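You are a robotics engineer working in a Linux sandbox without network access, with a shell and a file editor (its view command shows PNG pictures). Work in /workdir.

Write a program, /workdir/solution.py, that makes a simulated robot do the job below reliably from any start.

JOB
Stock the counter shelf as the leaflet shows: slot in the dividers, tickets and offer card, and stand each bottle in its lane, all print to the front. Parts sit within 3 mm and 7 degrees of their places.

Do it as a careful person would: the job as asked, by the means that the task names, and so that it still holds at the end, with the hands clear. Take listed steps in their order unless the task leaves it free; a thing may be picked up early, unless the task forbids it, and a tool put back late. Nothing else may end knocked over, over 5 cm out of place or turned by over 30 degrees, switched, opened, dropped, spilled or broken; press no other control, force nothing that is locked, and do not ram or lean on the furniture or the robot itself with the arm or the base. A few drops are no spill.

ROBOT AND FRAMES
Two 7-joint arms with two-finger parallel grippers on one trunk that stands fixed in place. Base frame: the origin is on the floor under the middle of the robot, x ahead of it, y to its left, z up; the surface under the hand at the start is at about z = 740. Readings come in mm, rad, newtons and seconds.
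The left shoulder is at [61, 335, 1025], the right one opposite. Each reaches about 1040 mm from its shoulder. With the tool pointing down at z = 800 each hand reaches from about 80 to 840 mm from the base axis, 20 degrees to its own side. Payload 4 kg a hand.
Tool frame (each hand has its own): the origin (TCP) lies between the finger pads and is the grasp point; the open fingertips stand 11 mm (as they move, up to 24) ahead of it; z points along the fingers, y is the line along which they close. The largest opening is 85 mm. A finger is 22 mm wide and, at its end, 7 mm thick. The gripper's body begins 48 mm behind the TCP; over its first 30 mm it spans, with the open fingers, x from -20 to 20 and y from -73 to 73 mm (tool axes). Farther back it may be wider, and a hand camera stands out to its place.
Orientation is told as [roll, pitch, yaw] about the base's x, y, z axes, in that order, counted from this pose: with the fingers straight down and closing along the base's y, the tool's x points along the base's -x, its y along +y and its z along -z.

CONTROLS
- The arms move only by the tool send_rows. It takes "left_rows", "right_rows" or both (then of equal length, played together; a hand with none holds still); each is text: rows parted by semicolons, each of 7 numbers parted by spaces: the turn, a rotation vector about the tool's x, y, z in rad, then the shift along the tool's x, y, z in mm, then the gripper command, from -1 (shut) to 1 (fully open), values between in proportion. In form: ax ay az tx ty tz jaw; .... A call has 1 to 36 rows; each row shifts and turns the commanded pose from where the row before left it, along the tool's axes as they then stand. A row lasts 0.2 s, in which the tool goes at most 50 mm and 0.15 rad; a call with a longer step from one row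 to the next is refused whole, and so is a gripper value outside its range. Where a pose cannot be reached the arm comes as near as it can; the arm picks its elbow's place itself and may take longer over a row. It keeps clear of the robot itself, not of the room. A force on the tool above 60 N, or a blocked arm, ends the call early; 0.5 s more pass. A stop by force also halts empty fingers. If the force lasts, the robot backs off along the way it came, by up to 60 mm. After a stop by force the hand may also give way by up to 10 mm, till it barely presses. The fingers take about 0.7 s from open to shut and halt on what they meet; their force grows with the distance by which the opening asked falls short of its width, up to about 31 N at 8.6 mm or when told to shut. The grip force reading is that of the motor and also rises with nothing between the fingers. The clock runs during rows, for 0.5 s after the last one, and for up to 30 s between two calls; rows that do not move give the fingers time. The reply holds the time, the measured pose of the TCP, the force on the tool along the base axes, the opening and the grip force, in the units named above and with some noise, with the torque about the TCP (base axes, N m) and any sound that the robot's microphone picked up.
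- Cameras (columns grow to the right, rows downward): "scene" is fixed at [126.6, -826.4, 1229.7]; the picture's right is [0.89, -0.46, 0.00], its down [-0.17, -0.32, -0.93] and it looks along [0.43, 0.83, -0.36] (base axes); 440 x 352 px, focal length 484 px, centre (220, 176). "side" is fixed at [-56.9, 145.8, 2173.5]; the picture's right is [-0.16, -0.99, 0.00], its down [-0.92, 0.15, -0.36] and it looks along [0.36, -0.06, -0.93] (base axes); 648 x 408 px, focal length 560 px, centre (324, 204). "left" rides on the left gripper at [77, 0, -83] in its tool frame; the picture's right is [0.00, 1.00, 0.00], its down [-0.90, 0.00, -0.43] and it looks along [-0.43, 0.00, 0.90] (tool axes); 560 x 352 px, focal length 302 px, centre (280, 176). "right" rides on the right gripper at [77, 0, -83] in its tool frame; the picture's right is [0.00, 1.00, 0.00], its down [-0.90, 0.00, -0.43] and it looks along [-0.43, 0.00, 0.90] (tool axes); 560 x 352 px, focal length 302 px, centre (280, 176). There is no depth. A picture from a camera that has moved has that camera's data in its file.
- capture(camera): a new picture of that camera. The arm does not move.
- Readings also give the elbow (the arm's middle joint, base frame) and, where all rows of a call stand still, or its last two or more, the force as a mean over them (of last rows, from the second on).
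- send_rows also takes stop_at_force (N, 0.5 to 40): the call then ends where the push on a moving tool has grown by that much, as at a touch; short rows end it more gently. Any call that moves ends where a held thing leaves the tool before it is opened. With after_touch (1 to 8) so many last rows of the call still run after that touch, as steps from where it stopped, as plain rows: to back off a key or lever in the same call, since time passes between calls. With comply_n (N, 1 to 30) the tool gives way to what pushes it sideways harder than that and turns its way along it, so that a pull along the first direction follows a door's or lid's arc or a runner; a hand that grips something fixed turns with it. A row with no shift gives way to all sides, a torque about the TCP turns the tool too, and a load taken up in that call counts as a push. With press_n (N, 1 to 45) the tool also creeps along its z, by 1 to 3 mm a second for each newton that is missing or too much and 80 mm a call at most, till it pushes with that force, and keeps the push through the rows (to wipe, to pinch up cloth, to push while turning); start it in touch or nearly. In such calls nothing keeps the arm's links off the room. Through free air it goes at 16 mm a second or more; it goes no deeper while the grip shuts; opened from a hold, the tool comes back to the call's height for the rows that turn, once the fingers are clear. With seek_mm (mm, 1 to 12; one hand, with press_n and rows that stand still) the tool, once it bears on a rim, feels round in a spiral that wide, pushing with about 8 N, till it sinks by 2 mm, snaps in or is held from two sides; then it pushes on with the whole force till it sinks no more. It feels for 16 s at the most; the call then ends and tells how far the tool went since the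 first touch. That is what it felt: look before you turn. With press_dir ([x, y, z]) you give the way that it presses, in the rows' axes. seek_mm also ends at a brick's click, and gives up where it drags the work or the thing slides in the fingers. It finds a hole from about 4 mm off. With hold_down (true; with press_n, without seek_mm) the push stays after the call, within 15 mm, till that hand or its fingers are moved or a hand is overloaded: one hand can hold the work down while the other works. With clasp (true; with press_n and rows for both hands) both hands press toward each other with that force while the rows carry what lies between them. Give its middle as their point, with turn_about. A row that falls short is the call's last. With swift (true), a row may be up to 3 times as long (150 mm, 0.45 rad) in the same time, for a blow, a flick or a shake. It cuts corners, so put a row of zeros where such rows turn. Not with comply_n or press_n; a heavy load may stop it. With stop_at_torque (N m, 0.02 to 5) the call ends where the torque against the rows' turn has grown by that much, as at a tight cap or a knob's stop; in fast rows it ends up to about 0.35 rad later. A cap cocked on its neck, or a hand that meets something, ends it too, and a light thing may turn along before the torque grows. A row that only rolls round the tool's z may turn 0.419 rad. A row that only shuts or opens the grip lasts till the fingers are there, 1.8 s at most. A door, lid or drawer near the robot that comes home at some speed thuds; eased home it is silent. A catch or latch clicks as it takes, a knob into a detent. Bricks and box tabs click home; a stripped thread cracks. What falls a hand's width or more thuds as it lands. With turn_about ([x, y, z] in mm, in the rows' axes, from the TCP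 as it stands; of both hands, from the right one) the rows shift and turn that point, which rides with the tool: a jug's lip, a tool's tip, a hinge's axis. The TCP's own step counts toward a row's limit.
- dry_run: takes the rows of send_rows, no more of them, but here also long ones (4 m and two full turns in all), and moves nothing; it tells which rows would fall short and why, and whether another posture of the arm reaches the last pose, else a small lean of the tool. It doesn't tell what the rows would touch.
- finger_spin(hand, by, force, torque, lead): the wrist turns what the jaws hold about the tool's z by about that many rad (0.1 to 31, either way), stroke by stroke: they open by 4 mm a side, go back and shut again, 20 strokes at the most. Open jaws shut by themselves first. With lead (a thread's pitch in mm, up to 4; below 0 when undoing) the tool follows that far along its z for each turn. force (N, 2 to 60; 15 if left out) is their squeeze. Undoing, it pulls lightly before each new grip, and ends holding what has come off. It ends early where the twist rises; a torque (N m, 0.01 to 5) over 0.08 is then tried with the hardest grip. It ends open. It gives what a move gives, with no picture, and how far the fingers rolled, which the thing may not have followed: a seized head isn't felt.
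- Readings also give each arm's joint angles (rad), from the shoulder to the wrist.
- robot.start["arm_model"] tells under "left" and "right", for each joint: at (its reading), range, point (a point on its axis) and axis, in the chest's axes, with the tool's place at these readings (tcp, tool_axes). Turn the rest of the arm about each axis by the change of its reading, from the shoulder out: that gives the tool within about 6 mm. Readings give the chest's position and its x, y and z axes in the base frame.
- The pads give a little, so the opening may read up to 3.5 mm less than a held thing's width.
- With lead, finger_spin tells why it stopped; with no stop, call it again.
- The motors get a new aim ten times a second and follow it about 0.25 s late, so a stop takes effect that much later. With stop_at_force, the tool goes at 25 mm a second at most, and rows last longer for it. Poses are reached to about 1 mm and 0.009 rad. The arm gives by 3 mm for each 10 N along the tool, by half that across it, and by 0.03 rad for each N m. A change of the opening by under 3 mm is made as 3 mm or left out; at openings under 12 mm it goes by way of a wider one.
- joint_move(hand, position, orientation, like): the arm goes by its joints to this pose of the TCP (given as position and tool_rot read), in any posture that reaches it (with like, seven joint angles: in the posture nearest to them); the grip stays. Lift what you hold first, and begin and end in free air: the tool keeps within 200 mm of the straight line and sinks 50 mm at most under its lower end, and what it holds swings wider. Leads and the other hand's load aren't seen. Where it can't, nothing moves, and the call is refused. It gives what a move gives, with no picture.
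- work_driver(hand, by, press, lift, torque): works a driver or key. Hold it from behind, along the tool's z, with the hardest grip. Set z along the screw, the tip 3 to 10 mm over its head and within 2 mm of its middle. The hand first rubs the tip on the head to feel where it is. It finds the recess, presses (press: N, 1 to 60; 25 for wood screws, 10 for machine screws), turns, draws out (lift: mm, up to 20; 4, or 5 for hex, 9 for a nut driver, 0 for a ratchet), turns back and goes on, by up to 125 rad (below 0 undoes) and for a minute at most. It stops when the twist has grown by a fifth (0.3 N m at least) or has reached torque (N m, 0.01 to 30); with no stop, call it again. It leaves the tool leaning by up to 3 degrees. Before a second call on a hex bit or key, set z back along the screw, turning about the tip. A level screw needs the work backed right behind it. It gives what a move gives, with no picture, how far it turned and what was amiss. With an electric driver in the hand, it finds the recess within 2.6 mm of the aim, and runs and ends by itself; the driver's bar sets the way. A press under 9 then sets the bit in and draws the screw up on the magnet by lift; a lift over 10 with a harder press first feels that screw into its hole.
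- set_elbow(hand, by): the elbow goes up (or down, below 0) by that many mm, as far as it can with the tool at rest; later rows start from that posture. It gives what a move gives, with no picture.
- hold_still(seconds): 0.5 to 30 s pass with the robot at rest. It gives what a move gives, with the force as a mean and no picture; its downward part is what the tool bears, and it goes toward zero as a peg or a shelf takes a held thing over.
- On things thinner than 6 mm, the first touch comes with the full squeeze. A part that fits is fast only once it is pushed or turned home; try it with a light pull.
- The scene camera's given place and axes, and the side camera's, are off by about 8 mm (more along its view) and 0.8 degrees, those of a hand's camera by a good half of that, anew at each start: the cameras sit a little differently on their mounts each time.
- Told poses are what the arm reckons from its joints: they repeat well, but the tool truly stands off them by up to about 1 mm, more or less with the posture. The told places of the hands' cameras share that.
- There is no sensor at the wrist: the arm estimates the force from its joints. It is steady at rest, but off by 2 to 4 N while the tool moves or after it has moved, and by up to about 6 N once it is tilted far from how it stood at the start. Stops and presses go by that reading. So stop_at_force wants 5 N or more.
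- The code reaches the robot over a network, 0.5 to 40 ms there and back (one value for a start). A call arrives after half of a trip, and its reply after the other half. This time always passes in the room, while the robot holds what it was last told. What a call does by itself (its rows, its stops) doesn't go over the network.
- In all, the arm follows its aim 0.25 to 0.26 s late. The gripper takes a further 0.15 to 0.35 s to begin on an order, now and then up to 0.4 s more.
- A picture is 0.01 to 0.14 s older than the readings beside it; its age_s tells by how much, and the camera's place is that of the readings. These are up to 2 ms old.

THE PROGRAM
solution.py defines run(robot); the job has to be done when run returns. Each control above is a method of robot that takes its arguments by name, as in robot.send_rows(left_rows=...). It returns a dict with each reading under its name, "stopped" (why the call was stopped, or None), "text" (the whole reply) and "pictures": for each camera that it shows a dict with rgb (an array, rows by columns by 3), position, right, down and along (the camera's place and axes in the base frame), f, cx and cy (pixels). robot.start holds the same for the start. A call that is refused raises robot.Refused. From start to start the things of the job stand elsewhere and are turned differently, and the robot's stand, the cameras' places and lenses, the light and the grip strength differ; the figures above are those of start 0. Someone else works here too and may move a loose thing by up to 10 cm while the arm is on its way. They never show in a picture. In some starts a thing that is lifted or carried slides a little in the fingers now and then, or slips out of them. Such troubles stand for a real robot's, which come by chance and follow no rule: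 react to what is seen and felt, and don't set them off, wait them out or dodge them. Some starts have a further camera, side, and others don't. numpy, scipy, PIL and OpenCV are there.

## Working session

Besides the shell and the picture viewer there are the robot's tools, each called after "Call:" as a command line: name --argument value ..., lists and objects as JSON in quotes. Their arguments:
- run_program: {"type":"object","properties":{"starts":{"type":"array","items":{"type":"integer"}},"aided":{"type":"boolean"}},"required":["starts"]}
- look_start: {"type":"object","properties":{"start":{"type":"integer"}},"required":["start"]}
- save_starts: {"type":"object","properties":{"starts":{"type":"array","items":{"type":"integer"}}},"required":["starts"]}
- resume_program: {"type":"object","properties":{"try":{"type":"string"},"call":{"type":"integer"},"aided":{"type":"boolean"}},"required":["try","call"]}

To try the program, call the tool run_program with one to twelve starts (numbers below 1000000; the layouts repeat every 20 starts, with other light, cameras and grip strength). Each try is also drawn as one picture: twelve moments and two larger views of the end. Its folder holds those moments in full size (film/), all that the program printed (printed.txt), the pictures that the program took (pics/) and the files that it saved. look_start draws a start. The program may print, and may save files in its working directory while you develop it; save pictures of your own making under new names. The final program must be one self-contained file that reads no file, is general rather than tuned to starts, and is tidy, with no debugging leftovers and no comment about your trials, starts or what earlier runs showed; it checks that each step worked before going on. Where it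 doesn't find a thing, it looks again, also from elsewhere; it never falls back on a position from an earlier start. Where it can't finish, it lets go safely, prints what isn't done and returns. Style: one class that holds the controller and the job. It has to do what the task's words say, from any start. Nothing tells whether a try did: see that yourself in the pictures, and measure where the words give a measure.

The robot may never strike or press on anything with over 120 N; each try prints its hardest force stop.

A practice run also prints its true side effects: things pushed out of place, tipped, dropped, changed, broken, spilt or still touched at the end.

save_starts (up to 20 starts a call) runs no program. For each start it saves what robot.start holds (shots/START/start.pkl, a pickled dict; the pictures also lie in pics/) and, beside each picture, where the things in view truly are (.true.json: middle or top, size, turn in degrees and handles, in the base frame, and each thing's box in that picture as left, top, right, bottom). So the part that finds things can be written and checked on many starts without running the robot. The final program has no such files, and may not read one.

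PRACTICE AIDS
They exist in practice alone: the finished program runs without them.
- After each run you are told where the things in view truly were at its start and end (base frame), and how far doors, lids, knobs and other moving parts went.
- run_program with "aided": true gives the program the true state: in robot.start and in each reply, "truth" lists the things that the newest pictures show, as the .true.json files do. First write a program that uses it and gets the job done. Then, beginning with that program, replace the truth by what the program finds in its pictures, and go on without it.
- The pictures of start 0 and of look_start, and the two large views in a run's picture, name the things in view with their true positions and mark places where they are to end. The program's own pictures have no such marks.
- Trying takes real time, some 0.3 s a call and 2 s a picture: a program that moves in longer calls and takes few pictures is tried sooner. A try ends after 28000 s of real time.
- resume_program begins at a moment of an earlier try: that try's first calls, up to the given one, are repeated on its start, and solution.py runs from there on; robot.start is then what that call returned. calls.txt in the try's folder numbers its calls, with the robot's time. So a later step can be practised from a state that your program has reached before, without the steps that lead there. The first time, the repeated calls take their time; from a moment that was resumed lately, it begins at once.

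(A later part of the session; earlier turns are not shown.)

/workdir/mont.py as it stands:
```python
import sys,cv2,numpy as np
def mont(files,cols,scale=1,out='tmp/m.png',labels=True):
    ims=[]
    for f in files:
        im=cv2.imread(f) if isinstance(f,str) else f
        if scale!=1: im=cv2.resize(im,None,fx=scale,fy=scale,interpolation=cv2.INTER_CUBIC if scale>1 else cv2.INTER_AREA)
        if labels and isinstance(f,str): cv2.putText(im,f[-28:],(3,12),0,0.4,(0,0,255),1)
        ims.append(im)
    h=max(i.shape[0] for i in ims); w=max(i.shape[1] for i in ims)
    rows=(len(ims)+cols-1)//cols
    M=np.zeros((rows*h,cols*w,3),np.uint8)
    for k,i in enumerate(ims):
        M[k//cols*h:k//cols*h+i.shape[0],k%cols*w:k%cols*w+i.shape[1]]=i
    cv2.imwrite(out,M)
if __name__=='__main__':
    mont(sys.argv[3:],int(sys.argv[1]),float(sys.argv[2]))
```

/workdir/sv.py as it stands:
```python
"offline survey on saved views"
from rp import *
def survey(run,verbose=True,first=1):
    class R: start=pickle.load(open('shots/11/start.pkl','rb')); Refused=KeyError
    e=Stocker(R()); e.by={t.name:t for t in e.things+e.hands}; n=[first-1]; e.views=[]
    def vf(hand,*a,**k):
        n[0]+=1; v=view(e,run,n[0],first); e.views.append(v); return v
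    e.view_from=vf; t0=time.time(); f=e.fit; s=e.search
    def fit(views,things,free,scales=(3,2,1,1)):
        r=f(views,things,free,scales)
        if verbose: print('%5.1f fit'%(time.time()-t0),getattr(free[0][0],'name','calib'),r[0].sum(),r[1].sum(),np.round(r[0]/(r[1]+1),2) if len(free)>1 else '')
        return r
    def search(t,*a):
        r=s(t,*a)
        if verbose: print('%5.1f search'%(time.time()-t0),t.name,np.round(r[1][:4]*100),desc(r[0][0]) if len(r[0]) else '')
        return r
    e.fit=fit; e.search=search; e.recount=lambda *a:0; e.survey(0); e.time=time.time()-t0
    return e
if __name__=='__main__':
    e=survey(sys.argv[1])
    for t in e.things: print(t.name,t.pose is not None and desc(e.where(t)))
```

```bash
cd /workdir && sed -n 1,235p src/d_job.py
```

```text
    # ---------------------------------------------------------------- knowing where things are

    def measure(self, thing, views, spread, scales=(3, 2, 1, 1), also=()):
        """Fits the thing, with what it carries, to the views.

        Returns how many more edge points are met than are needed, or 0 for a poor fit, which leaves its pose as it was.
        """
        before = thing.pose
        met, tried = (counts.sum() for counts in self.fit(views, [thing] + self.carried(thing), [(thing, spread), *also], scales))
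        surplus = max(met - .4 * tried - (4 if thing.kind in PLATES else 25), 0)
        if not surplus:
            thing.pose = before
        return surplus

    def best_fit(self, thing, views, candidates, also=()):
        """Measures the thing from each candidate, a pose with its spread, and keeps the best fit if there is a good one."""
        blocks = [thing] + [block for block, _ in also]
        best, before = 0, [block.pose for block in blocks]
        outcome = before
        for guess, spread in candidates:
            for block, pose in zip(blocks, before):
                block.pose = pose
            thing.pose = guess if thing.base is None else inv(self.where(thing.base)) @ guess
            surplus = self.measure(thing, views, spread + (1, 1, 1, 0, 0, 0), (4, 3, 2, 1, 1), also)
            if surplus > best:
                best, outcome = surplus, [block.pose for block in blocks]
        for block, pose in zip(blocks, outcome):
            block.pose = pose
        return best > 0

    def detect(self, thing, views, searches, also=()):
        """Looks for the thing by its colours, then by its edges. Each search is a stack of guessed poses and their spread."""
        hits = [(score, pose, spread) for guesses, spread in searches
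                for pose, score in zip(*self.search(thing, views, guesses, spread)) if score > 0]
        return self.best_fit(thing, views, [hit[1:] for hit in sorted(hits, key=lambda hit: -hit[0])[:5]], also)

    def scatter(self, posture, centre, size, turn=np.pi, count=50000):
        """A search for a thing that rests on the table in this posture."""
        places = np.c_[centre + self.rng.uniform(-1, 1, (count, 2)) * size, np.full(count, self.table)]
        return frame(places, np.outer(self.rng.uniform(-turn, turn, count), UP)) @ posture, resting(posture, 8, .12, 1.2)

    def find_bottles(self, views, centre, size):
        """Looks for the missing bottles, standing or lying, and once more when their neighbours are known."""
        postures = frame((CAP + 4) * UP), frame(20.5 * UP, (0, np.pi / 2, 0))
        for _ in range(2):
            absent, progress = set(), False
            for bottle in self.things:
                if bottle.kind != "bottle" or bottle.pose is not None or bottle.colour in absent:
                    continue
                if self.detect(bottle, views, [self.scatter(posture, centre, size) for posture in postures]):
                    bottle.proof, progress = 0, True
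                    self.read_label(bottle, views)
                else:
                    absent.add(bottle.colour)
            if not progress:
                return

    def read_label(self, bottle, views):
        """Adds up the proof that the label with the dark bands is where the model has it; else turns the model round."""
        for view, side in product(views, (-1, 1)):
            eye = inv(self.seen_from(view, self.where(bottle)))[:3, 3] + (0, 0, CAP - 80)
            facing = side * eye[0] / norm(eye) - .27
            if facing > 0:
                band, middle = (self.colours_at(view, bottle, [(side * (depth - y * y / 150), y, z - CAP)
                                                               for y in range(-12, 13, 3) for z in heights]).sum(1)
                                for depth, heights in ((16.8, (84, 88, 92)), (16.3, (52, 58, 64, 70))))
                if min(len(band), len(middle)) > 16:
                    ratio = np.percentile(band, 30) / np.percentile(middle, 65)
                    bottle.proof += side * np.clip(ratio - .72, -.2, .2) * facing * 300 / norm(eye)
        if bottle.proof < 0:
            bottle.pose, bottle.proof = bottle.pose @ frame(turn=np.pi * UP), -bottle.proof
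            return False
        return True

    def views_of(self, hand, point):
        """Two pictures of the place, from sides that vary from call to call."""
        heading = self.rng.uniform(10, 70)
        return [self.view_from(hand, (*point, self.table), 400, (heading + more) * DEG * hand.side) for more in (0, 100)]

    def recount(self, hand, point):
        """Finds the loose bottles about this place anew."""
        views = self.views_of(hand, point)
        for bottle in self.found():
            if (bottle.kind == "bottle" and bottle.base is None and norm(bottle.pose[:2, 3] - point) < 330
                    and not self.measure(bottle, views, resting(bottle.pose, 3, .1, .7))):
                bottle.pose = None
        self.find_bottles(views, point, 300)

    def level(self, stand):
        stand.pose = frame((*stand.pose[:2, 3], self.table), yaw_of(stand.pose) * UP)

    def follow(self, stand, hand, view):
        """Measures the shelf or the rack. Returns whether it was in the view; if not, it is found from elsewhere."""
        self.level(stand)
        last, posture = stand.pose[:2, 3], frame(turn=turn_of(stand.pose))
        if self.measure(stand, [view], resting(posture, 3, .02, .7, .003)) and norm(stand.pose[:2, 3] - last) < 4:
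            return True
        for attempt in range(3):
            if self.detect(stand, self.views_of(hand, last), [self.scatter(posture, last, 120 + 60 * attempt, .6)]):
                return False
        raise RuntimeError(f"the {stand.name} is nowhere to be seen")

    def locate(self, part, view, spread, swing=None):
        """Measures a part that may have come some way out of its supposed pose, or have swung about an axis."""
        pose, steps = self.where(part), self.rng.normal(size=(20000, 6)) * spread * 3
        swung = [] if swing is None else pose @ frame(turn=np.outer(np.arange(-6, 7) * .2, swing))
        return (self.measure(part, [view], spread)
                or self.best_fit(part, [view], [(guess, spread + (0, 0, 0, *abs(swing) * .06)) for guess in swung])
                or self.detect(part, [view], [(pose @ frame(steps[:, :3], steps[:, 3:]), spread)]))

    def follow_part(self, part, hand, view):
        """Measures a resting part. Returns whether it was in the view, much as expected."""
        if part.base is not None and not self.follow(part.base, hand, view):
            return False
        if part.kind != "bottle":
            face_on = abs(unit(self.seen_from(view, self.where(part))[:3, 3]) @ self.seen_from(view, self.where(part))[:3, 0]) > .25
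            if not self.locate(part, view, np.array([.5, 1.5, 2.5, .08, .02, .005] if face_on else [.5, .3, .5, .005, .01, .005])):
                raise RuntimeError(f"the {part.name} is not in its slot")
            return True
        if self.measure(part, [view], resting(self.where(part), 3, .1, .7, .003)):
            return self.read_label(part, [view])
        self.attach(part, None)
        self.recount(hand, part.pose[:2, 3])
        return False

    def follow_load(self, hand, view):
        """Measures how the part sits in the fingers. A flat part is seen edge on, so only a clear slip counts."""
        part, before = hand.load, hand.load.pose
        spread, swing = ([1.5, 1.5, 3, .04, .04, .1], part.pose[1, :3]) if part.kind == "bottle" else ([.4, .3, 2.5, .04, .003, .003], None)
        if not self.locate(part, view, np.array(spread), swing):
            raise RuntimeError(f"the {part.name} is not seen in the hand")
        if part.kind != "bottle" and np.less(apart(before, part.pose), (2, 2 * DEG)).all():
            part.pose = before

    def face(self, hand, part, turn=0.):
        """A picture of a standing part from before or behind it, whichever suits the arm, or else turned by more."""
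        pose = self.where(part)
        heading = ((yaw_of(pose) * hand.side + np.pi / 4) % np.pi - np.pi / 4 + turn) * hand.side
        short = (60 if part.kind == "bottle" else 20) * np.array([np.cos(heading), np.sin(heading), 0])
        return self.view_from(hand, pose[:3, 3] - short - KINDS[part.kind].drop / 2 * UP, 220, heading)

    def survey(self, attempt):
        """Finds the shelf and the rack, calibrates the hand cameras on them, and finds the parts."""
        self.shelf.pose, self.rack.pose, views = None, None, []
        for hand in self.hands:
            hand.gain, hand.mount.pose, own = np.float32(1), np.eye(4), []
            for x, y, distance, heading, lean in ((480, 320, 440, 45, 0), (500, 300, 420, 150, 0), (470, 60, 400, 170, 0),
                                                  (470, 20, 400, 95, .3), (470, 0, 400, 15, 0)):
                x, y = (x, y) + self.rng.uniform(-40, 40, 2) * min(attempt, 2)
                own.append(self.view_from(hand, (x, y * hand.side, self.table), distance, heading * DEG * hand.side, lean))
            self.balance(hand, own)
            views += own
        free = [(hand.mount, np.array([4, 4, 6, .009, .009, .009])) for hand in self.hands]
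        for stand in (self.shelf, self.rack):
            if not self.detect(stand, views[2:5] + views[7::2], [self.scatter(np.eye(4), (520, 0), 300, count=80000)], free):
                raise RuntimeError(f"the {stand.name} is not to be seen")
            self.level(stand)
        free += [(stand, resting(stand.pose, 8, .1, .6, .001)) for stand in (self.shelf, self.rack)]
        free += [(view, np.array([.7, .7, .7, .001, .001, .001])) for view in views]
        met, tried = self.fit(views, self.found(), free, (4, 3, 2, 1, 1))
        if (met < .4 * tried - 30).any():
            raise RuntimeError("the pictures of the shelf and the rack do not agree")
        self.table = self.shelf.pose[2, 3]
        self.read_rack(views)
        for hand, own in zip(self.hands, (views[:3], views[5:8])):
            self.find_bottles(own, (520, 340 * hand.side), (300, 280))
        for bottle in self.found():
            if bottle.kind == "bottle":
                self.read_label(bottle, views[3:5] + views[8:])
        for hand in self.hands[::-1] * 3:
            if len(self.found()) < len(self.things):
                self.recount(hand, self.beside(hand))
        return True

    def beside(self, hand):
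        """A place on this hand's side of the shelf, varying from call to call."""
        return self.shelf.pose[:2, 3] + self.rng.uniform((-100, 240), (20, 400)) * (1, hand.side)

    def balance(self, hand, views):
        """Sets the camera's colour gains so that the table top, the commonest light colour on it, looks as in TOP."""
        points = np.array(list(product(range(350, 720, 8), range(-500, 500, 8), [self.table])))
        colours = []
        for view in views:
            pixels = self.pixels(view, apply(self.seen_from(view, np.eye(4)), points))
            colours.append(view.rgb[tuple(pixels[(abs(pixels - view.centre) < view.centre - 1).all(1)].astype(int).T[::-1])])
        colours = np.concatenate(colours)
        top = np.median(colours[colours.sum(1) > np.median(colours.sum(1))], axis=0)
        for _ in range(4):
            top = np.median(colours[likeness(colours, top / .8) > .6], axis=0)
        hand.gain = np.float32(TOP / top)
        for view in views:
            view.rgb *= hand.gain

    def read_rack(self, views):
        """Tells the tickets apart by the colour of their borders."""
        tickets = [thing for thing in self.things if thing.kind == "ticket"]
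        rim = [(x, y, z) for y in range(-24, 25, 3) for x, z in ((0, PINCH), (-1.2, PINCH - 1.5), (1.2, PINCH - 3), (1.2, PINCH - 8))]
        colours = [np.concatenate([self.colours_at(view, ticket, rim) for view in views]) for ticket in tickets]
        scores = [[likeness(seen, np.array(PRODUCTS[name][0]) * .85).mean() for name in LANES] for seen in colours]
        for k, lane in zip(*linear_sum_assignment(np.log(np.array(scores) + .01), maximize=True)):
            tickets[k].colour, tickets[k].solids = LANES[lane], plate_solids("ticket", PRODUCTS[LANES[lane]][0])

    # ---------------------------------------------------------------- handling parts

    def pick(self, hand, part, grip):
        """Lines up over the part until it is seen to stay put, and grips it."""
        kind = KINDS[part.kind]
        self.set_jaws(hand, kind.gap)
        for _ in range(4):
            target = self.where(part) @ grip
            self.travel(hand, raised(target, 56))
            if not self.follow_part(part, hand, self.look(hand)):
                raise RuntimeError(f"the {part.name} is not as it was")
            if apart(target, self.where(part) @ grip)[0] < 4:
                break
        target = self.where(part) @ grip
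        self.line_up(hand, raised(target, 28))
        if self.play(hand, between(hand.pose, target, 8), stop_at_force=9):
            self.shift(hand, raised(hand.pose, 40))
            raise RuntimeError(f"the fingers met something at the {part.name}")
        self.line_up(hand, target)
        self.set_jaws(hand, 0)
        if not kind.least < hand.opening < kind.gap - 10:
            self.let_go(hand, kind.gap)
            raise RuntimeError(f"the fingers missed the {part.name}")
        part.origin = Record(base=part.base, pose=part.pose)
        hand.load, part.base, part.pose, part.placed = part, hand, inv(grip), False

    def stand_up(self, hand):
        """Lifts a lying bottle. As its weight may swing it in the pads, it is first raised on its base as far as the arm allows."""
        arc, free = rising(self.where(hand.load)) @ inv(hand.load.pose), hand.pose[2, 3] + CAP + 40
        lifted = frame(np.outer(free - arc[:, 2, 3], UP)) @ arc
        easy = np.maximum(self.strain(hand, arc)[0], self.strain(hand, lifted)[0]) < .85
        last = int(easy[1:].cumprod().sum())
        self.move(hand, [*arc[1:last + 1], *between(arc[last], lifted[last], 12)])
```

```bash
cd /workdir && sed -n 235,430p src/d_job.py; cat src/z_dev.py src/x_reds.py build.py lg.sh
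```

```text
        self.move(hand, [*arc[1:last + 1], *between(arc[last], lifted[last], 12)])
        poses = frame(turn=np.outer((0, .2, .4), unit(np.cross(hand.pose[:3, 3] - hand.shoulder, UP)))) @ hand.pose
        poses[:, :3, 3] = *hand.pose[:2, 3], self.ceiling() + CAP + 15
        self.shift(hand, poses[np.argmin(self.strain(hand, poses)[0] ** 3 + (0, .15, .3))])
        self.follow_load(hand, self.look(hand))

    def let_go(self, hand, opening, base=None):
        if hand.load is not None:
            self.attach(hand.load, base)
            hand.load = None
        self.set_jaws(hand, opening)
        self.shift(hand, raised(hand.pose, 45))

    def put(self, hand, seat):
        """Carries the held part over the seat, measures both from high and low, lowers it till it bears, and lets go."""
        part, kind = hand.load, KINDS[hand.load.kind]
        asides = [(0, 0, 0), (0, 1.6, 0), (0, -1.6, 0), (1.2, 0, 0), (-1.2, 0, 0), (0, 3.2, 0), (0, -3.2, 0)]

        def over(height):
            return raised(self.where(seat) @ frame(asides[0]) @ inv(part.pose), height)

        def as_expected(view, distance):
            before = over(0)
            self.follow_load(hand, view)
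            seen = seat.base is None or blind(hand.pose) or self.follow(seat.base, hand, view)
            return seen and np.less(apart(before, over(0)), (distance, distance / 50)).all()

        for _ in range(len(asides)):
            if blind(over(0)):
                as_expected(self.view_from(hand, over(-kind.drop)[:3, 3], 300), 8)
            self.travel(hand, self.aloft(over(kind.hover), self.bulk(hand)))
            if not as_expected(self.look(hand), 8):
                continue
            if hand.pose[2, 3] > over(kind.hover + 20)[2, 3]:
                self.shift(hand, over(hand.pose[2, 3] - over(0)[2, 3]))
                if self.play(hand, between(hand.pose, over(kind.hover), 7), stop_at_force=8) or not as_expected(self.look(hand), 4):
                    continue
            if self.play(hand, between(hand.pose, over(kind.depth + 6), 7), stop_at_force=8):
                continue
            self.line_up(hand, over(kind.depth + 6))
            self.play(hand, [over(by) for by in (*range(kind.depth + 2, 4, -4), *np.arange(4, -7, -1.5))], stop_at_force=6)
            if hand.pose[2, 3] < over(kind.slack)[2, 3]:
                self.let_go(hand, kind.gap, seat.base)
                part.pose = seat.pose
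                return
            asides.append(asides.pop(0))
        raise RuntimeError(f"the {part.name} does not go into its place")

    def deliver(self, hand, seat):
        """Puts the held part in the seat or, after setbacks, where it is safe. Looks for it if it slips out."""
        part = hand.load
        refuges = self.stopovers(part, self.where(part.origin), seat) if part.kind == "bottle" else [part.origin] * 2
        for target in chain([seat] * 2, refuges):
            try:
                if lying(self.where(part)) and hand.pose[2, 3] < self.table + 80:
                    self.stand_up(hand)
                if any(who is hand and norm(turn_of(part.pose @ grip)) < 13 * DEG
                       for who, grip in self.choices(part, self.where(target), self.where(target))):
                    return self.put(hand, target)
            except RuntimeError as setback:
                print("Setback:", setback)
                if hand.load is None:
                    return self.retrieve(hand, part, (part.origin, target))
        raise RuntimeError(f"the {part.name} cannot be put down")

    def retrieve(self, hand, part, seats):
        """Takes a part that has slipped out to be in the nearest of the seats, till a picture tells more."""
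        point = self.where(part)[:2, 3]
        seat = min(seats, key=lambda seat: norm(self.where(seat)[:2, 3] - point))
        part.base, part.pose = seat.base, seat.pose
        self.let_go(hand, KINDS[part.kind].gap)
        if part.kind == "bottle":
            self.attach(part, None)
            self.recount(hand, point)

    # ---------------------------------------------------------------- the job

    def stopovers(self, part, source, goal):
        """Yields free seats, on the shelf or where the bottle comes from, from which it can be taken on to the goal."""
        heights, corners = self.relief(2, 0, part), apply(source, vertices(part))
        spots = [frame((x, lane * PITCH, FLOOR + CAP), turn * UP) for x, lane, turn in product((ROW, -ROW), range(-2, 3), (np.pi, 0))]
        seats = [Record(base=self.shelf, pose=spot) for spot in sorted(spots, key=lambda spot: (spot[0, 0] > 0, apart(spot, goal.pose)[0]))]
        seats += [Record(base=None, pose=frame((*corners[:, :2].mean(0), corners[:, 2].min() + CAP), k * 30 * DEG * UP)) for k in range(12)]
        for seat in seats:
            if (self.clear(heights, raised(self.where(seat), 60 if seat.base else 3), vertices(part))
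                    and any(True for _ in self.choices(part, self.where(seat), self.where(goal)))):
                yield seat

    def moves(self, step):
        """Yields a part for the step, where to put it, and by which hand and grip. Parts near the place go first."""
        parts = [part for part in self.found() if (part.kind, part.colour) == (step.kind, step.colour) and not part.placed]
        parts.sort(key=lambda part: apart(self.where(part), self.where(step))[0])
        for part in parts:
            for seat in chain([step], self.stopovers(part, self.where(part), step) if part.kind == "bottle" else ()):
                choice = self.plan(part, self.where(seat))
                if choice:
                    yield part, seat, *choice

    def seated(self, step):
        """Whether the step's part was last seen well within its tolerance. Its height is seen less well than the rest."""
        middle = frame((PINCH - KINDS[step.kind].drop) / 2 * UP)
        error = inv(self.where(step) @ middle) @ self.where(step.part) @ middle
        return norm(error[:3, 3] * (1, 1, .7)) < 2.2 and norm(turn_of(error)) < 4.5 * DEG

    def inspect(self, step):
        """Looks at the step's part from close by and notes whether it is placed."""
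        part = step.part
        part.placed = False
        for _ in range(4):
            if part.pose is None or apart(self.where(part), self.where(step))[0] > 20:
                return
            self.attach(part, self.shelf)
            if self.follow_part(part, step.hand, self.face(step.hand, part)):
                part.placed = self.seated(step)
                return

    def advance(self, step, attempt):
        """Moves one part toward the step's place, or looks for what is lacking to do so. Returns whether it is there."""
        if step.part is not None and step.part.placed:
            return True
        move = next(self.moves(step), None)
        if move is None:
            hand = self.hands[attempt % 2]
            self.recount(hand, self.beside(hand))
            raise RuntimeError(f"no grip takes a {step.kind} to its place")
        part, seat, hand, grip = move
        if part.kind == "bottle" and part.proof < .04 and attempt < 4:
            self.follow_part(part, hand, self.face(hand, part, attempt * np.pi))
            return False
        self.pick(hand, part, grip)
        self.deliver(hand, seat)
        step.part, step.hand = part, hand
        self.inspect(step)
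        return part.placed

    def persist(self, action, *arguments):
        """Repeats the action, which is told the number of its attempt, till it reports success."""
        for attempt in range(10):
            try:
                if action(*arguments, attempt):
                    return
            except RuntimeError as setback:
                if any(hand.load for hand in self.hands):
                    raise
                print("Setback:", setback)
        raise RuntimeError("too many setbacks")

    def review(self, steps, attempt):
        """Looks over the bottles on the shelf and sets right those that have been disturbed."""
        hand = steps[-1 - attempt].hand
        views = self.views_of(hand, self.shelf.pose[:2, 3])
        if not self.follow(self.shelf, hand, views[-1]):
            return False
        for step in steps:
            if not (self.measure(step.part, views, resting(step.pose, 2, .05, .7, .003)) and self.seated(step)):
                self.inspect(step)
                self.persist(self.advance, step)
        return True

    def leaflet(self):
        """The steps in their order. The lying bottles lead each row, as standing ones would be in the hand's way."""
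        def step(kind, colour, x, y, floor=FLOOR, turn=0.):
            return Record(kind=kind, colour=colour, base=self.shelf, pose=frame((x, y, floor + KINDS[kind].drop), turn * UP), part=None)

        return ([step("divider", None, 0, (1.5 - k) * PITCH, turn=np.pi / 2) for k in range(4)]
                + [step("ticket", LANES[k], RAIL, (2 - k) * PITCH) for k in range(5)]
                + [step("bottle", LANES[k], x, (2 - k) * PITCH) for x in (ROW, -ROW) for k in (4, 3, 0, 1, 2)]
                + [step("card", None, POST, 0, 160)])

    def withdraw(self, hand):
        """Takes the hand clear; what it still holds is lowered till it bears and let go."""
        if hand.load is not None:
            self.play(hand, between(hand.pose, raised(hand.pose, self.table - hand.pose[2, 3]), 7), stop_at_force=6)
            self.let_go(hand, KINDS[hand.load.kind].gap)
        if self.active == hand.name:
            self.park(hand)

    def work(self):
        steps = self.leaflet()
        self.active = "right"
        try:
            self.persist(self.survey)
            for step in steps:
                if step.kind == "card":
                    self.persist(self.review, [step for step in steps if step.kind == "bottle"])
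                self.persist(self.advance, step)
        except RuntimeError as setback:
            undone = [f"{step.colour or ''} {step.kind}".strip() for step in steps if not (step.part and step.part.placed)]
            print(f"Stopped, as {setback}. Not done: {', '.join(undone)}.")
        for hand in self.hands:
            with suppress(RuntimeError):
                self.withdraw(hand)


def run(robot):
    Stocker(robot).work()


# ======== development only
import pickle, time, traceback, os
np.set_printoptions(precision=1,suppress=True,linewidth=200)
LOG=open('log.txt','w',buffering=1); T0=time.time(); ST=Record(t=0,truth=[],n=0,calls=0,reply=None,depth=0,last=None)
def log(*a): LOG.write('%4.0f c%d '%(ST.t,ST.calls)+' '.join(str(x) for x in a)+'\n')
def desc(p): return '%s y%.1f t%.1f'%(np.round(p[:3,3],1),np.degrees(np.arctan2(-p[0,1],p[1,1])),np.degrees(np.arccos(np.clip(p[2,2],-1,1))))
MID={'shelf':87,'bottle':75-CAP,'divider':-18,'ticket':-10,'card':-29}
def terr(s,t):
    if t.kind not in MID or t.pose is None: return ''
    p=s.where(t); c=apply(p,np.array([[0,0,MID[t.kind]]]))[0]
    T=[x for x in ST.truth if t.kind in x['name'].split()[-1]]
    if not T: return ''
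    x=min(T,key=lambda x:norm(c-x['centre']))
    if norm(c-x['centre'])>40: return 'T?'
    return 'Terr %s %.0f tt%s'%(c-x['centre'],(np.degrees(np.arctan2(-p[0,1],p[1,1]))-x['yaw']-90+180)%360-180,x['tilt'])
def overlay(e,v,things,z=2):
    im=cv2.resize(np.uint8(v.rgb.clip(0,255))[:,:,::-1],None,fx=z,fy=z,interpolation=cv2.INTER_CUBIC)
    for t in things:
        P,N,s,w=e.match(v,t,1)
        for u,ok in zip((e.pixels(v,P)+.5)*z-.5,(w>0)&(abs(s)<1)): cv2.circle(im,tuple(int(round(a)) for a in u),1,(0,255,0) if ok else (255,0,255),-1)
    return im
class Wrap:
    def __init__(s,r): s.r=r; s.start=r.start; s.Refused=r.Refused
    def __getattr__(s,name):
        def f(**k):
            r=getattr(s.r,name)(**k); ST.calls+=1
            if r.get('truth'): ST.truth=r['truth']
            if 't' in r: ST.t=r['t']; ST.reply=r
            if name=='dry_run':
                if 'short' in r['text']: log('DRY',r['text'][:260].replace('\n',' | '))
            elif r.get('stopped'): log('  stopped:',r['stopped'][:75],[r[h+'_grip_width'] for h in SIDES],[r[h+'_position'] for h in SIDES if h+'_rows' in k])
            snd=[x for x in r['text'].split('\n') if 'sound' in x or 'heard' in x]
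            if snd: log('  SOUND',snd)
            return r
        return f
class Dev(Stocker):
    def look(s,hand):
        v=super().look(hand); ST.n+=1; v.n=ST.n; ST.last=v
        q=ST.reply[hand.name+'_joint angles']; st,tw=s.strain(hand,hand.pose[None])
        log(' look#%d'%v.n,hand.name,desc(hand.pose@DOWN),'w',hand.opening,'q567',np.round(q[4:],1),'model %.1f s%.2f'%(tw[0],st[0]))
        os.makedirs('v',exist_ok=True)
        pickle.dump(dict(rgb=np.uint8((v.rgb/hand.gain).round().clip(0,255)),gain=hand.gain,pose=v.pose,mount=hand.mount.pose,f=v.f,centre=v.centre,hand=hand.name,tool=hand.pose,opening=hand.opening,truth=ST.truth,table=s.table,
            things=[(t.name,t.kind,t.colour,t.pose,t.base and t.base.name) for t in s.things]),open('v/%03d.pkl'%v.n,'wb'))
        return v
    def fit(s,views,things,free,scales=(3,2,1,1)):
        b=free[0][0].pose; r=super().fit(views,things,free,scales); t=free[0][0]; d=inv(b)@t.pose
        if len(free)>4: log('  calib',r,[(h.mount.pose[:3,3],turn_of(h.mount.pose)*1e3) for h in s.hands],desc(s.shelf.pose),terr(s,s.shelf),desc(s.rack.pose))
        elif r[0].sum()>.35*r[1].sum() or len(scales)<5: log('  fit',t.name,'%d/%d'%(r[0].sum(),r[1].sum()),'d',d[:3,3],np.degrees(turn_of(d)),desc(s.where(t)) if len(views)>1 or t.base is None and norm(d[:3,3])>3 else '',terr(s,t))
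        return r
    def search(s,t,*a):
        r=super().search(t,*a); log('  search',t.name,np.round(r[1][:3]*100),desc(r[0][0])) if r[1][0]>0 else 0; return r
    def pick(s,hand,part,grip):
        log('PICK',part.name,part.colour,hand.name,'%.2f'%part.proof,desc(s.where(part)),'grip',desc(grip@DOWN)); super().pick(hand,part,grip); log('  held w',hand.opening,terr(s,part))
    def let_go(s,hand,opening,base=None):
        p=hand.load
        if p: log('  release',desc(inv(s.where(base))@s.where(p) if base else s.where(p)),'F',ST.reply[hand.name+'_ft_force'],terr(s,p))
        super().let_go(hand,opening,base)
    def follow_load(s,hand,view):
        super().follow_load(hand,view); p=hand.load
        if p.kind=='bottle': log('  LOAD',hand.name,'w',hand.opening,'in tool',desc(DOWN@p.pose),'world tilt %.0f'%np.degrees(np.arccos(s.where(p)[2,2])))
    def inspect(s,step):
        super().inspect(step); part=step.part; d=inv(s.where(step))@s.where(part) if part.pose is not None else np.eye(4); log('INSPECT',part.name,part.placed,d[:3,3],np.degrees(turn_of(d)),terr(s,part),'real %.0f cpu %.0f'%(time.time()-T0,time.process_time()))
    def read_label(s,b,v):
        r=super().read_label(b,v)
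        if not r: log('  label flipped',b.name,'%.2f'%b.proof,terr(s,b))
        return r
_print=print
def print(*a): log('PRINT',*a); _print(*a)
def run(robot):
    try: Dev(Wrap(robot)).work()
    except Exception: log(traceback.format_exc()); _print(traceback.format_exc()[-500:])
    log('END real %.0f'%(time.time()-T0))

_leaf=Stocker.leaflet
Stocker.leaflet=lambda e:[s for s in _leaf(e) if s.kind=='bottle' and s.colour=='red' or s.kind=='card']
import sys
parts=['a_head','b_init','b_see','c_move','d_job']+([] if 'final' in sys.argv else ['z_dev'])
s=''.join(open(f'src/{p}.py').read() for p in parts)
for a in sys.argv[1:]:
    if a!='final': s+=open(f'src/x_{a}.py').read()
open('solution.py','w').write(s)
compile(s,'solution.py','exec')
#!/bin/bash
# lg.sh RUN PATTERN : condensed logs
for d in runs/$1*; do echo "== $d"; grep -E "$2" $d/log.txt | sed -E 's/in tool//; s/grip .* (t[0-9.]+)$/grip \1/; s/ T\?//; s/  +/ /g; s/\[ /[/g; s/ \]/]/g' | cut -c1-${3:-130}; done
```

```bash
cd /workdir && ls runs | tail -30; grep -E "rack|card|calib" runs/013*24*/log.txt 2>/dev/null | cut -c1-260 | head -50; cat rp.py; cat t10.py
```

```text
007_start3
007_start4
007_start5
007_start7
007_start8
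008_start11
009_start20
009_start21
009_start22
009_start23
009_start24
009_start25
009_start26
009_start27
009_start28
009_start29
010_start11
010_start20
010_start23
011_start11
011_start20
011_start23
012_start20
012_start21
012_start22
012_start23
012_start26
013_start20
013_start21
013_start24
  54 c34   search rack [93. 76. 74.] [367.9  48.9 740.2] y-9.2 t0.2
  54 c34   fit rack 3088/6886 d [ 2.  -4.6  0.2] [-0.1 -0.  -1.6] [369.2  44.1 740.3] y-10.8 t0.2 
  54 c34   fit rack 2489/6780 d [3.6 8.2 0.8] [ 0.   0.1 -0.2] [374.2  71.  737.7] y-10.5 t0.1 
  54 c34   fit rack 2586/6415 d [ 9.  -7.4  0.5] [-0.   0.2  0.2] [354.6 -30.2 739.7] y-11.1 t0.1 
  54 c34   calib (array([ 717.,  889., 1565., 1814., 1614.,  309.,  557., 1561., 1854., 1987.]), array([1032, 1431, 2214, 2730, 2706,  344,  985, 2310, 2614, 2923])) [(array([-1.8, -1.2, -4.2]), array([-4.5,  7.3,  3.8])), (array([-0.8, -2.3, -5.7]), array([-0
 391 c206 PICK card 0 None left 0.00 [421.5 121.6 815.8] y-10.0 t0.1 grip [ 0.   3.3 17.1] y90.0 t11.2
 397 c210   fit rack 603/868 d [ 0.5 -3.6  0.4] [ 0.1 -0.2 -0.1] [368.5  37.6 740.6] y-10.0 t0.2 
 397 c210   fit card 0 127/173 d [0. 0. 0.] [-0.  0. -0.]  Terr [ 4.2 20.9  1. ] -0 tt0
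 411 c221   fit card 0 94/101 d [-0.4 -0.   0.7] [-0.7  0.  -0. ]  Terr [ 1.5 21.2  0.3] 0 tt0
 418 c229   fit card 0 94/101 d [-0.1  0.   1.9] [-0.8 -0.1 -0. ]  Terr [ 0.9 20.6  2.2] 0 tt0
 425 c237   fit card 0 93/100 d [-0.3  0.   2.4] [-1.1 -0.1 -0. ]  Terr [ 1.  20.6  4.1] 0 tt1
 432 c245   fit card 0 90/98 d [-0.3 -0.   0.8] [-0.4 -0.  -0. ]  Terr [ 1.5 19.5  5.2] 0 tt2
 440 c253   fit card 0 58/102 d [ 0.4 -0.  -0.8] [ 0.3 -0.   0. ]  Terr [ 1.7 20.7  3. ] -0 tt1
 447 c261   fit card 0 90/99 d [ 0.2 -0.   1.8] [-0.7 -0.2  0. ]  Terr [ 2.1 20.3  5.4] 0 tt1
 454 c269   fit card 0 92/99 d [-0.1 -0.   2.1] [-1.2 -0.1 -0. ]  Terr [ 1.6 20.6  5.4] 0 tt1
 460 c274 PRINT Setback: the card 0 does not go into its place
 462 c277   fit card 0 90/101 d [ 0.1 -0.   0.4] [-0.3 -0.   0. ]  Terr [ 1.3 21.1  5.8] 0 tt0
 466 c282   fit card 0 76/99 d [-0.2 -0.   0.5] [-0.2 -0.1 -0. ]  Terr [ 1.  20.5  5.9] 0 tt0
 473 c290   fit card 0 88/99 d [ 0.1 -0.   0.8] [-0.4 -0.1 -0. ]  Terr [ 1.9 20.9  6.4] -0 tt1
 481 c298   fit card 0 90/99 d [-0.1 -0.  -0.1] [0.1 0.1 0. ]  Terr [ 1.5 21.1  4.7] 0 tt1
 485 c303   fit card 0 56/101 d [ 0.4 -0.  -1. ] [0.5 0.  0. ]  Terr [ 1.7 21.9  4.1] 0 tt1
 492 c311   fit card 0 72/99 d [ 0.  -0.   0.8] [-0.6 -0.  -0. ]  Terr [ 1.9 21.5  5.6] -0 tt1
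 499 c319   fit card 0 83/99 d [ 0.4 -0.   1.1] [-1.4 -0.1  0. ]  Terr [ 1.8 20.8  5.6] 0 tt2
 505 c324 PRINT Setback: the card 0 does not go into its place
 508 c327   fit card 0 89/98 d [ 0.3  0.  -1.3] [0.4 0.1 0. ]  Terr [ 4.3 21.8  2.5] -0 tt3
 508 c327   fit rack 427/773 d [ 0.1 -1.7  0.3] [ 0.1 -0.2 -0. ]  
 517 c330   fit card 0 93/102 d [ 0.2 -0.  -2.5] [0.9 0.1 0. ]  Terr [ 3.9 21.7  1.6] -0 tt3
 517 c330   fit rack 487/720 d [-0.2 -3.2  0.1] [ 0.  -0.2  0.1] [367.5  32.8 740.3] y-10.0 t0.2 
 526 c338   fit card 0 90/102 d [0.1 0.  0.9] [-0.7 -0.1 -0.1]  Terr [ 4.4 26.2 -4.7] -0 tt17
 526 c338   fit rack 480/787 d [ 0.2 -4.9  0. ] [ 0.  -0.2 -0. ] [366.9  28.  740.3] y-10.0 t0.2 
 535 c344   search rack [61. 45.] [363.5  16.4 739.3] y-9.4 t0.4
 535 c344   fit rack 2153/2667 d [ 1.4 -0.1  1.1] [-0.2  0.1 -0.7] [364.9  16.1 740.4] y-10.0 t0.2 
 535 c344   fit rack 2205/2701 d [ -3.8 -18.9   1. ] [ 0.2 -0.1  1.8] [364.7  16.1 740.2] y-9.9 t0.1 
 542 c347   fit card 0 96/107 d [-0.1  0.   0.6] [-0.6  0.1 -0.1]  Terr [ 4.9 25.8 -3.6] 0 tt15
 542 c347   fit rack 637/762 d [ 0.1  0.2 -0.3] [-0.  -0.3 -0. ]  
 551 c350   fit card 0 92/102 d [ 0.2 -0.  -1.2] [0.5 0.  0. ]  Terr [ 5.1 26.6 -6.3] 0 tt15
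 551 c350   fit rack 593/705 d [-0.1 -0.2  0.3] [ 0.1 -0.2 -0.1]  
 557 c355   fit card 0 90/100 d [ 0.3 -0.   0.7] [-0.6 -0.1 -0.1]  Terr [ 4.5 26.1 -4.1] 0 tt16
 557 c355   fit rack 646/769 d [ 0.4  0.1 -0.3] [-0.  -0.3  0. ]  
 566 c358   fit card 0 94/103 d [-0.3 -0.   0.1] [-0.4  0.  -0.1]  Terr [ 4.8 26.1 -4.9] -0 tt16
 566 c358   fit rack 586/698 d [-0.6 -0.2 -0. ] [-0.  -0.2 -0. ]  
 575 c366   fit card 0 81/103 d [ 0.  -0.   0.1] [-0.4 -0.  -0.1]  Terr [ 5.1 25.8 -4.6] -0 tt15
 575 c366   fit rack 635/778 d [ 0.4  0.3 -0.3] [-0.  -0.3  0.1]  
 584 c369   fit card 0 81/99 d [-0.3 -0.   1.8] [-1.1 -0.1 -0.1]  Terr [ 4.6 25.1 -2.1] 0 tt14
 584 c369   fit rack 573/706 d [-0.4  0.2  0.3] [ 0.  -0.2 -0.1]  
 593 c377   fit card 0 93/102 d [ 0.2 -0.   0.6] [-0.5 -0.  -0.1]  Terr [ 4.9 25.4 -3.8] -0 tt14
 593 c377   fit rack 646/789 d [ 0.8 -0.  -0.2] [ 0.  -0.3 -0. ]  
 602 c380   fit card 0 92/102 d [-0.1 -0.   0.7] [-0.6  0.  -0.1]  Terr [ 4.9 25.5 -3. ] -0 tt14
 602 c380   fit rack 604/701 d [-0.4 -0.3 -0.1] [ 0.  -0.2 -0. ]  
 610 c388   fit card 0 96/105 d [-0.   0.   0.3] [-0.5  0.1 -0. ]  Terr [ 4.6 25.4 -3.8] -0 tt15
"replay harness: e,v=replay(run,n)"
import pickle,time,sys,glob
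exec(compile(''.join(open(f'src/{p}.py').read() for p in ['a_head','b_init','b_see','c_move','d_job']),'src','exec'))
from mont import mont
np.set_printoptions(precision=2,suppress=True,linewidth=170)
def desc(p): return '%s y%.1f t%.1f'%(np.round(p[:3,3],1),np.degrees(np.arctan2(-p[0,1],p[1,1])),np.degrees(np.arccos(np.clip(p[2,2],-1,1))))
def data(run,n): return pickle.load(open(glob.glob(f'runs/{run}*')[0]+'/v/%03d.pkl'%n,'rb'))
def replay(run,n):
    class R: start=pickle.load(open('shots/11/start.pkl','rb')); Refused=KeyError
    e=Stocker(R()); d=data(run,n); e.table=d['table']; e.by={t.name:t for t in e.things+e.hands}
    for name,kind,col,pose,base in d['things']:
        if kind=='ticket' and col:
            t=e.by[name]=e.by[name[name.index('ticket'):]]; t.name=name; t.colour=col; t.solids=plate_solids(kind,PRODUCTS[col][0])
    for name,kind,col,pose,base in d['things']:
        t=e.by[name]; t.pose=pose; t.base=base and e.by[base]
        if base in SIDES: t.base.load=t
    return e,view(e,run,n)
def view(e,run,n,cal=None):
    d=data(run,n); c=data(run,cal) if cal else d; h=e.by[d['hand']]; h.pose=d['tool']; h.opening=d['opening']; h.mount.pose=c['mount']; h.gain=c['gain']; e.truth=d['truth']; e.hand=h
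    v=Record(pose=d['pose'],mount=h.mount,f=d['f'],centre=d['centre'],rgb=np.float32(d['rgb'])*h.gain); v.hidden=e.cover(v,hand_solids(h.opening),h.pose,9); return v
def show(e,v,things=None,z=2,scale=1):
    im=cv2.resize(np.uint8(v.rgb.clip(0,255))[:,:,::-1],None,fx=z,fy=z,interpolation=cv2.INTER_CUBIC)
    for t in (e.found() if things is None else things):
        P,N,s,w=e.match(v,t,scale)
        for u,ok in zip((e.pixels(v,P)+.5)*z-.5,(w>0)&(abs(s)<1)): cv2.circle(im,tuple(int(round(a)) for a in u),1 if z>2 else 0,(0,255,0) if ok else (255,0,255),-1)
    return im
def pics(run,ns,cols=2,z=1): mont([cv2.putText(cv2.resize(data(run,n)['rgb'][:,:,::-1],None,fx=z,fy=z),str(n),(4,16),0,.6,(0,0,255)) for n in ns],cols,1,'tmp/m.png')
"offline plan of the whole job from saved survey states"
from rp import *
from sv import survey
import os
def state(run):
    f=f'tmp/state_{run}.pkl'
    if not os.path.exists(f):
        e=survey(run,False); pickle.dump([(t.name,t.colour,t.pose,t.proof) for t in e.things],open(f,'wb'))
    class R: start=pickle.load(open('shots/11/start.pkl','rb')); Refused=KeyError
    e=Stocker(R())
    for t,(n,c,p,pr) in zip(e.things,pickle.load(open(f,'rb'))): t.name,t.colour,t.pose,t.proof=n,c,p,pr
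    return e
if __name__=='__main__':
  for run in sys.argv[1:]:
    e=state(run); o=[]; t0=time.time()
    for step in e.leaflet():
        for k in range(3):
            m=next(e.moves(step),None)
            if m is None: o.append('NONE-'+step.kind+str(step.colour)); break
            part,seat,hand,grip=m; e.active=hand.name
            ends=np.array([e.where(part),e.where(seat)]); st=e.strain(hand,np.concatenate([ends,e.aloft(ends,vertices(part))])@grip)[0].max()
            o.append('%s%s%d%s/%d%s'%(part.kind[0] if part.kind!='bottle' else part.colour[0].upper(),hand.name[0],round(np.degrees(np.arccos(-grip[2,2]))),'b' if blind(ends[1]@grip) else '',st*10,'' if seat is step else '>' if seat.base else '>>'))
            part.base,part.pose=seat.base,seat.pose
            if seat is step: part.placed=True; break
    print(run[-2:],'%.0fs'%(time.time()-t0),' '.join(o),'proof',np.round(sorted(t.proof for t in e.found() if t.kind=='bottle')[:3],2))
```

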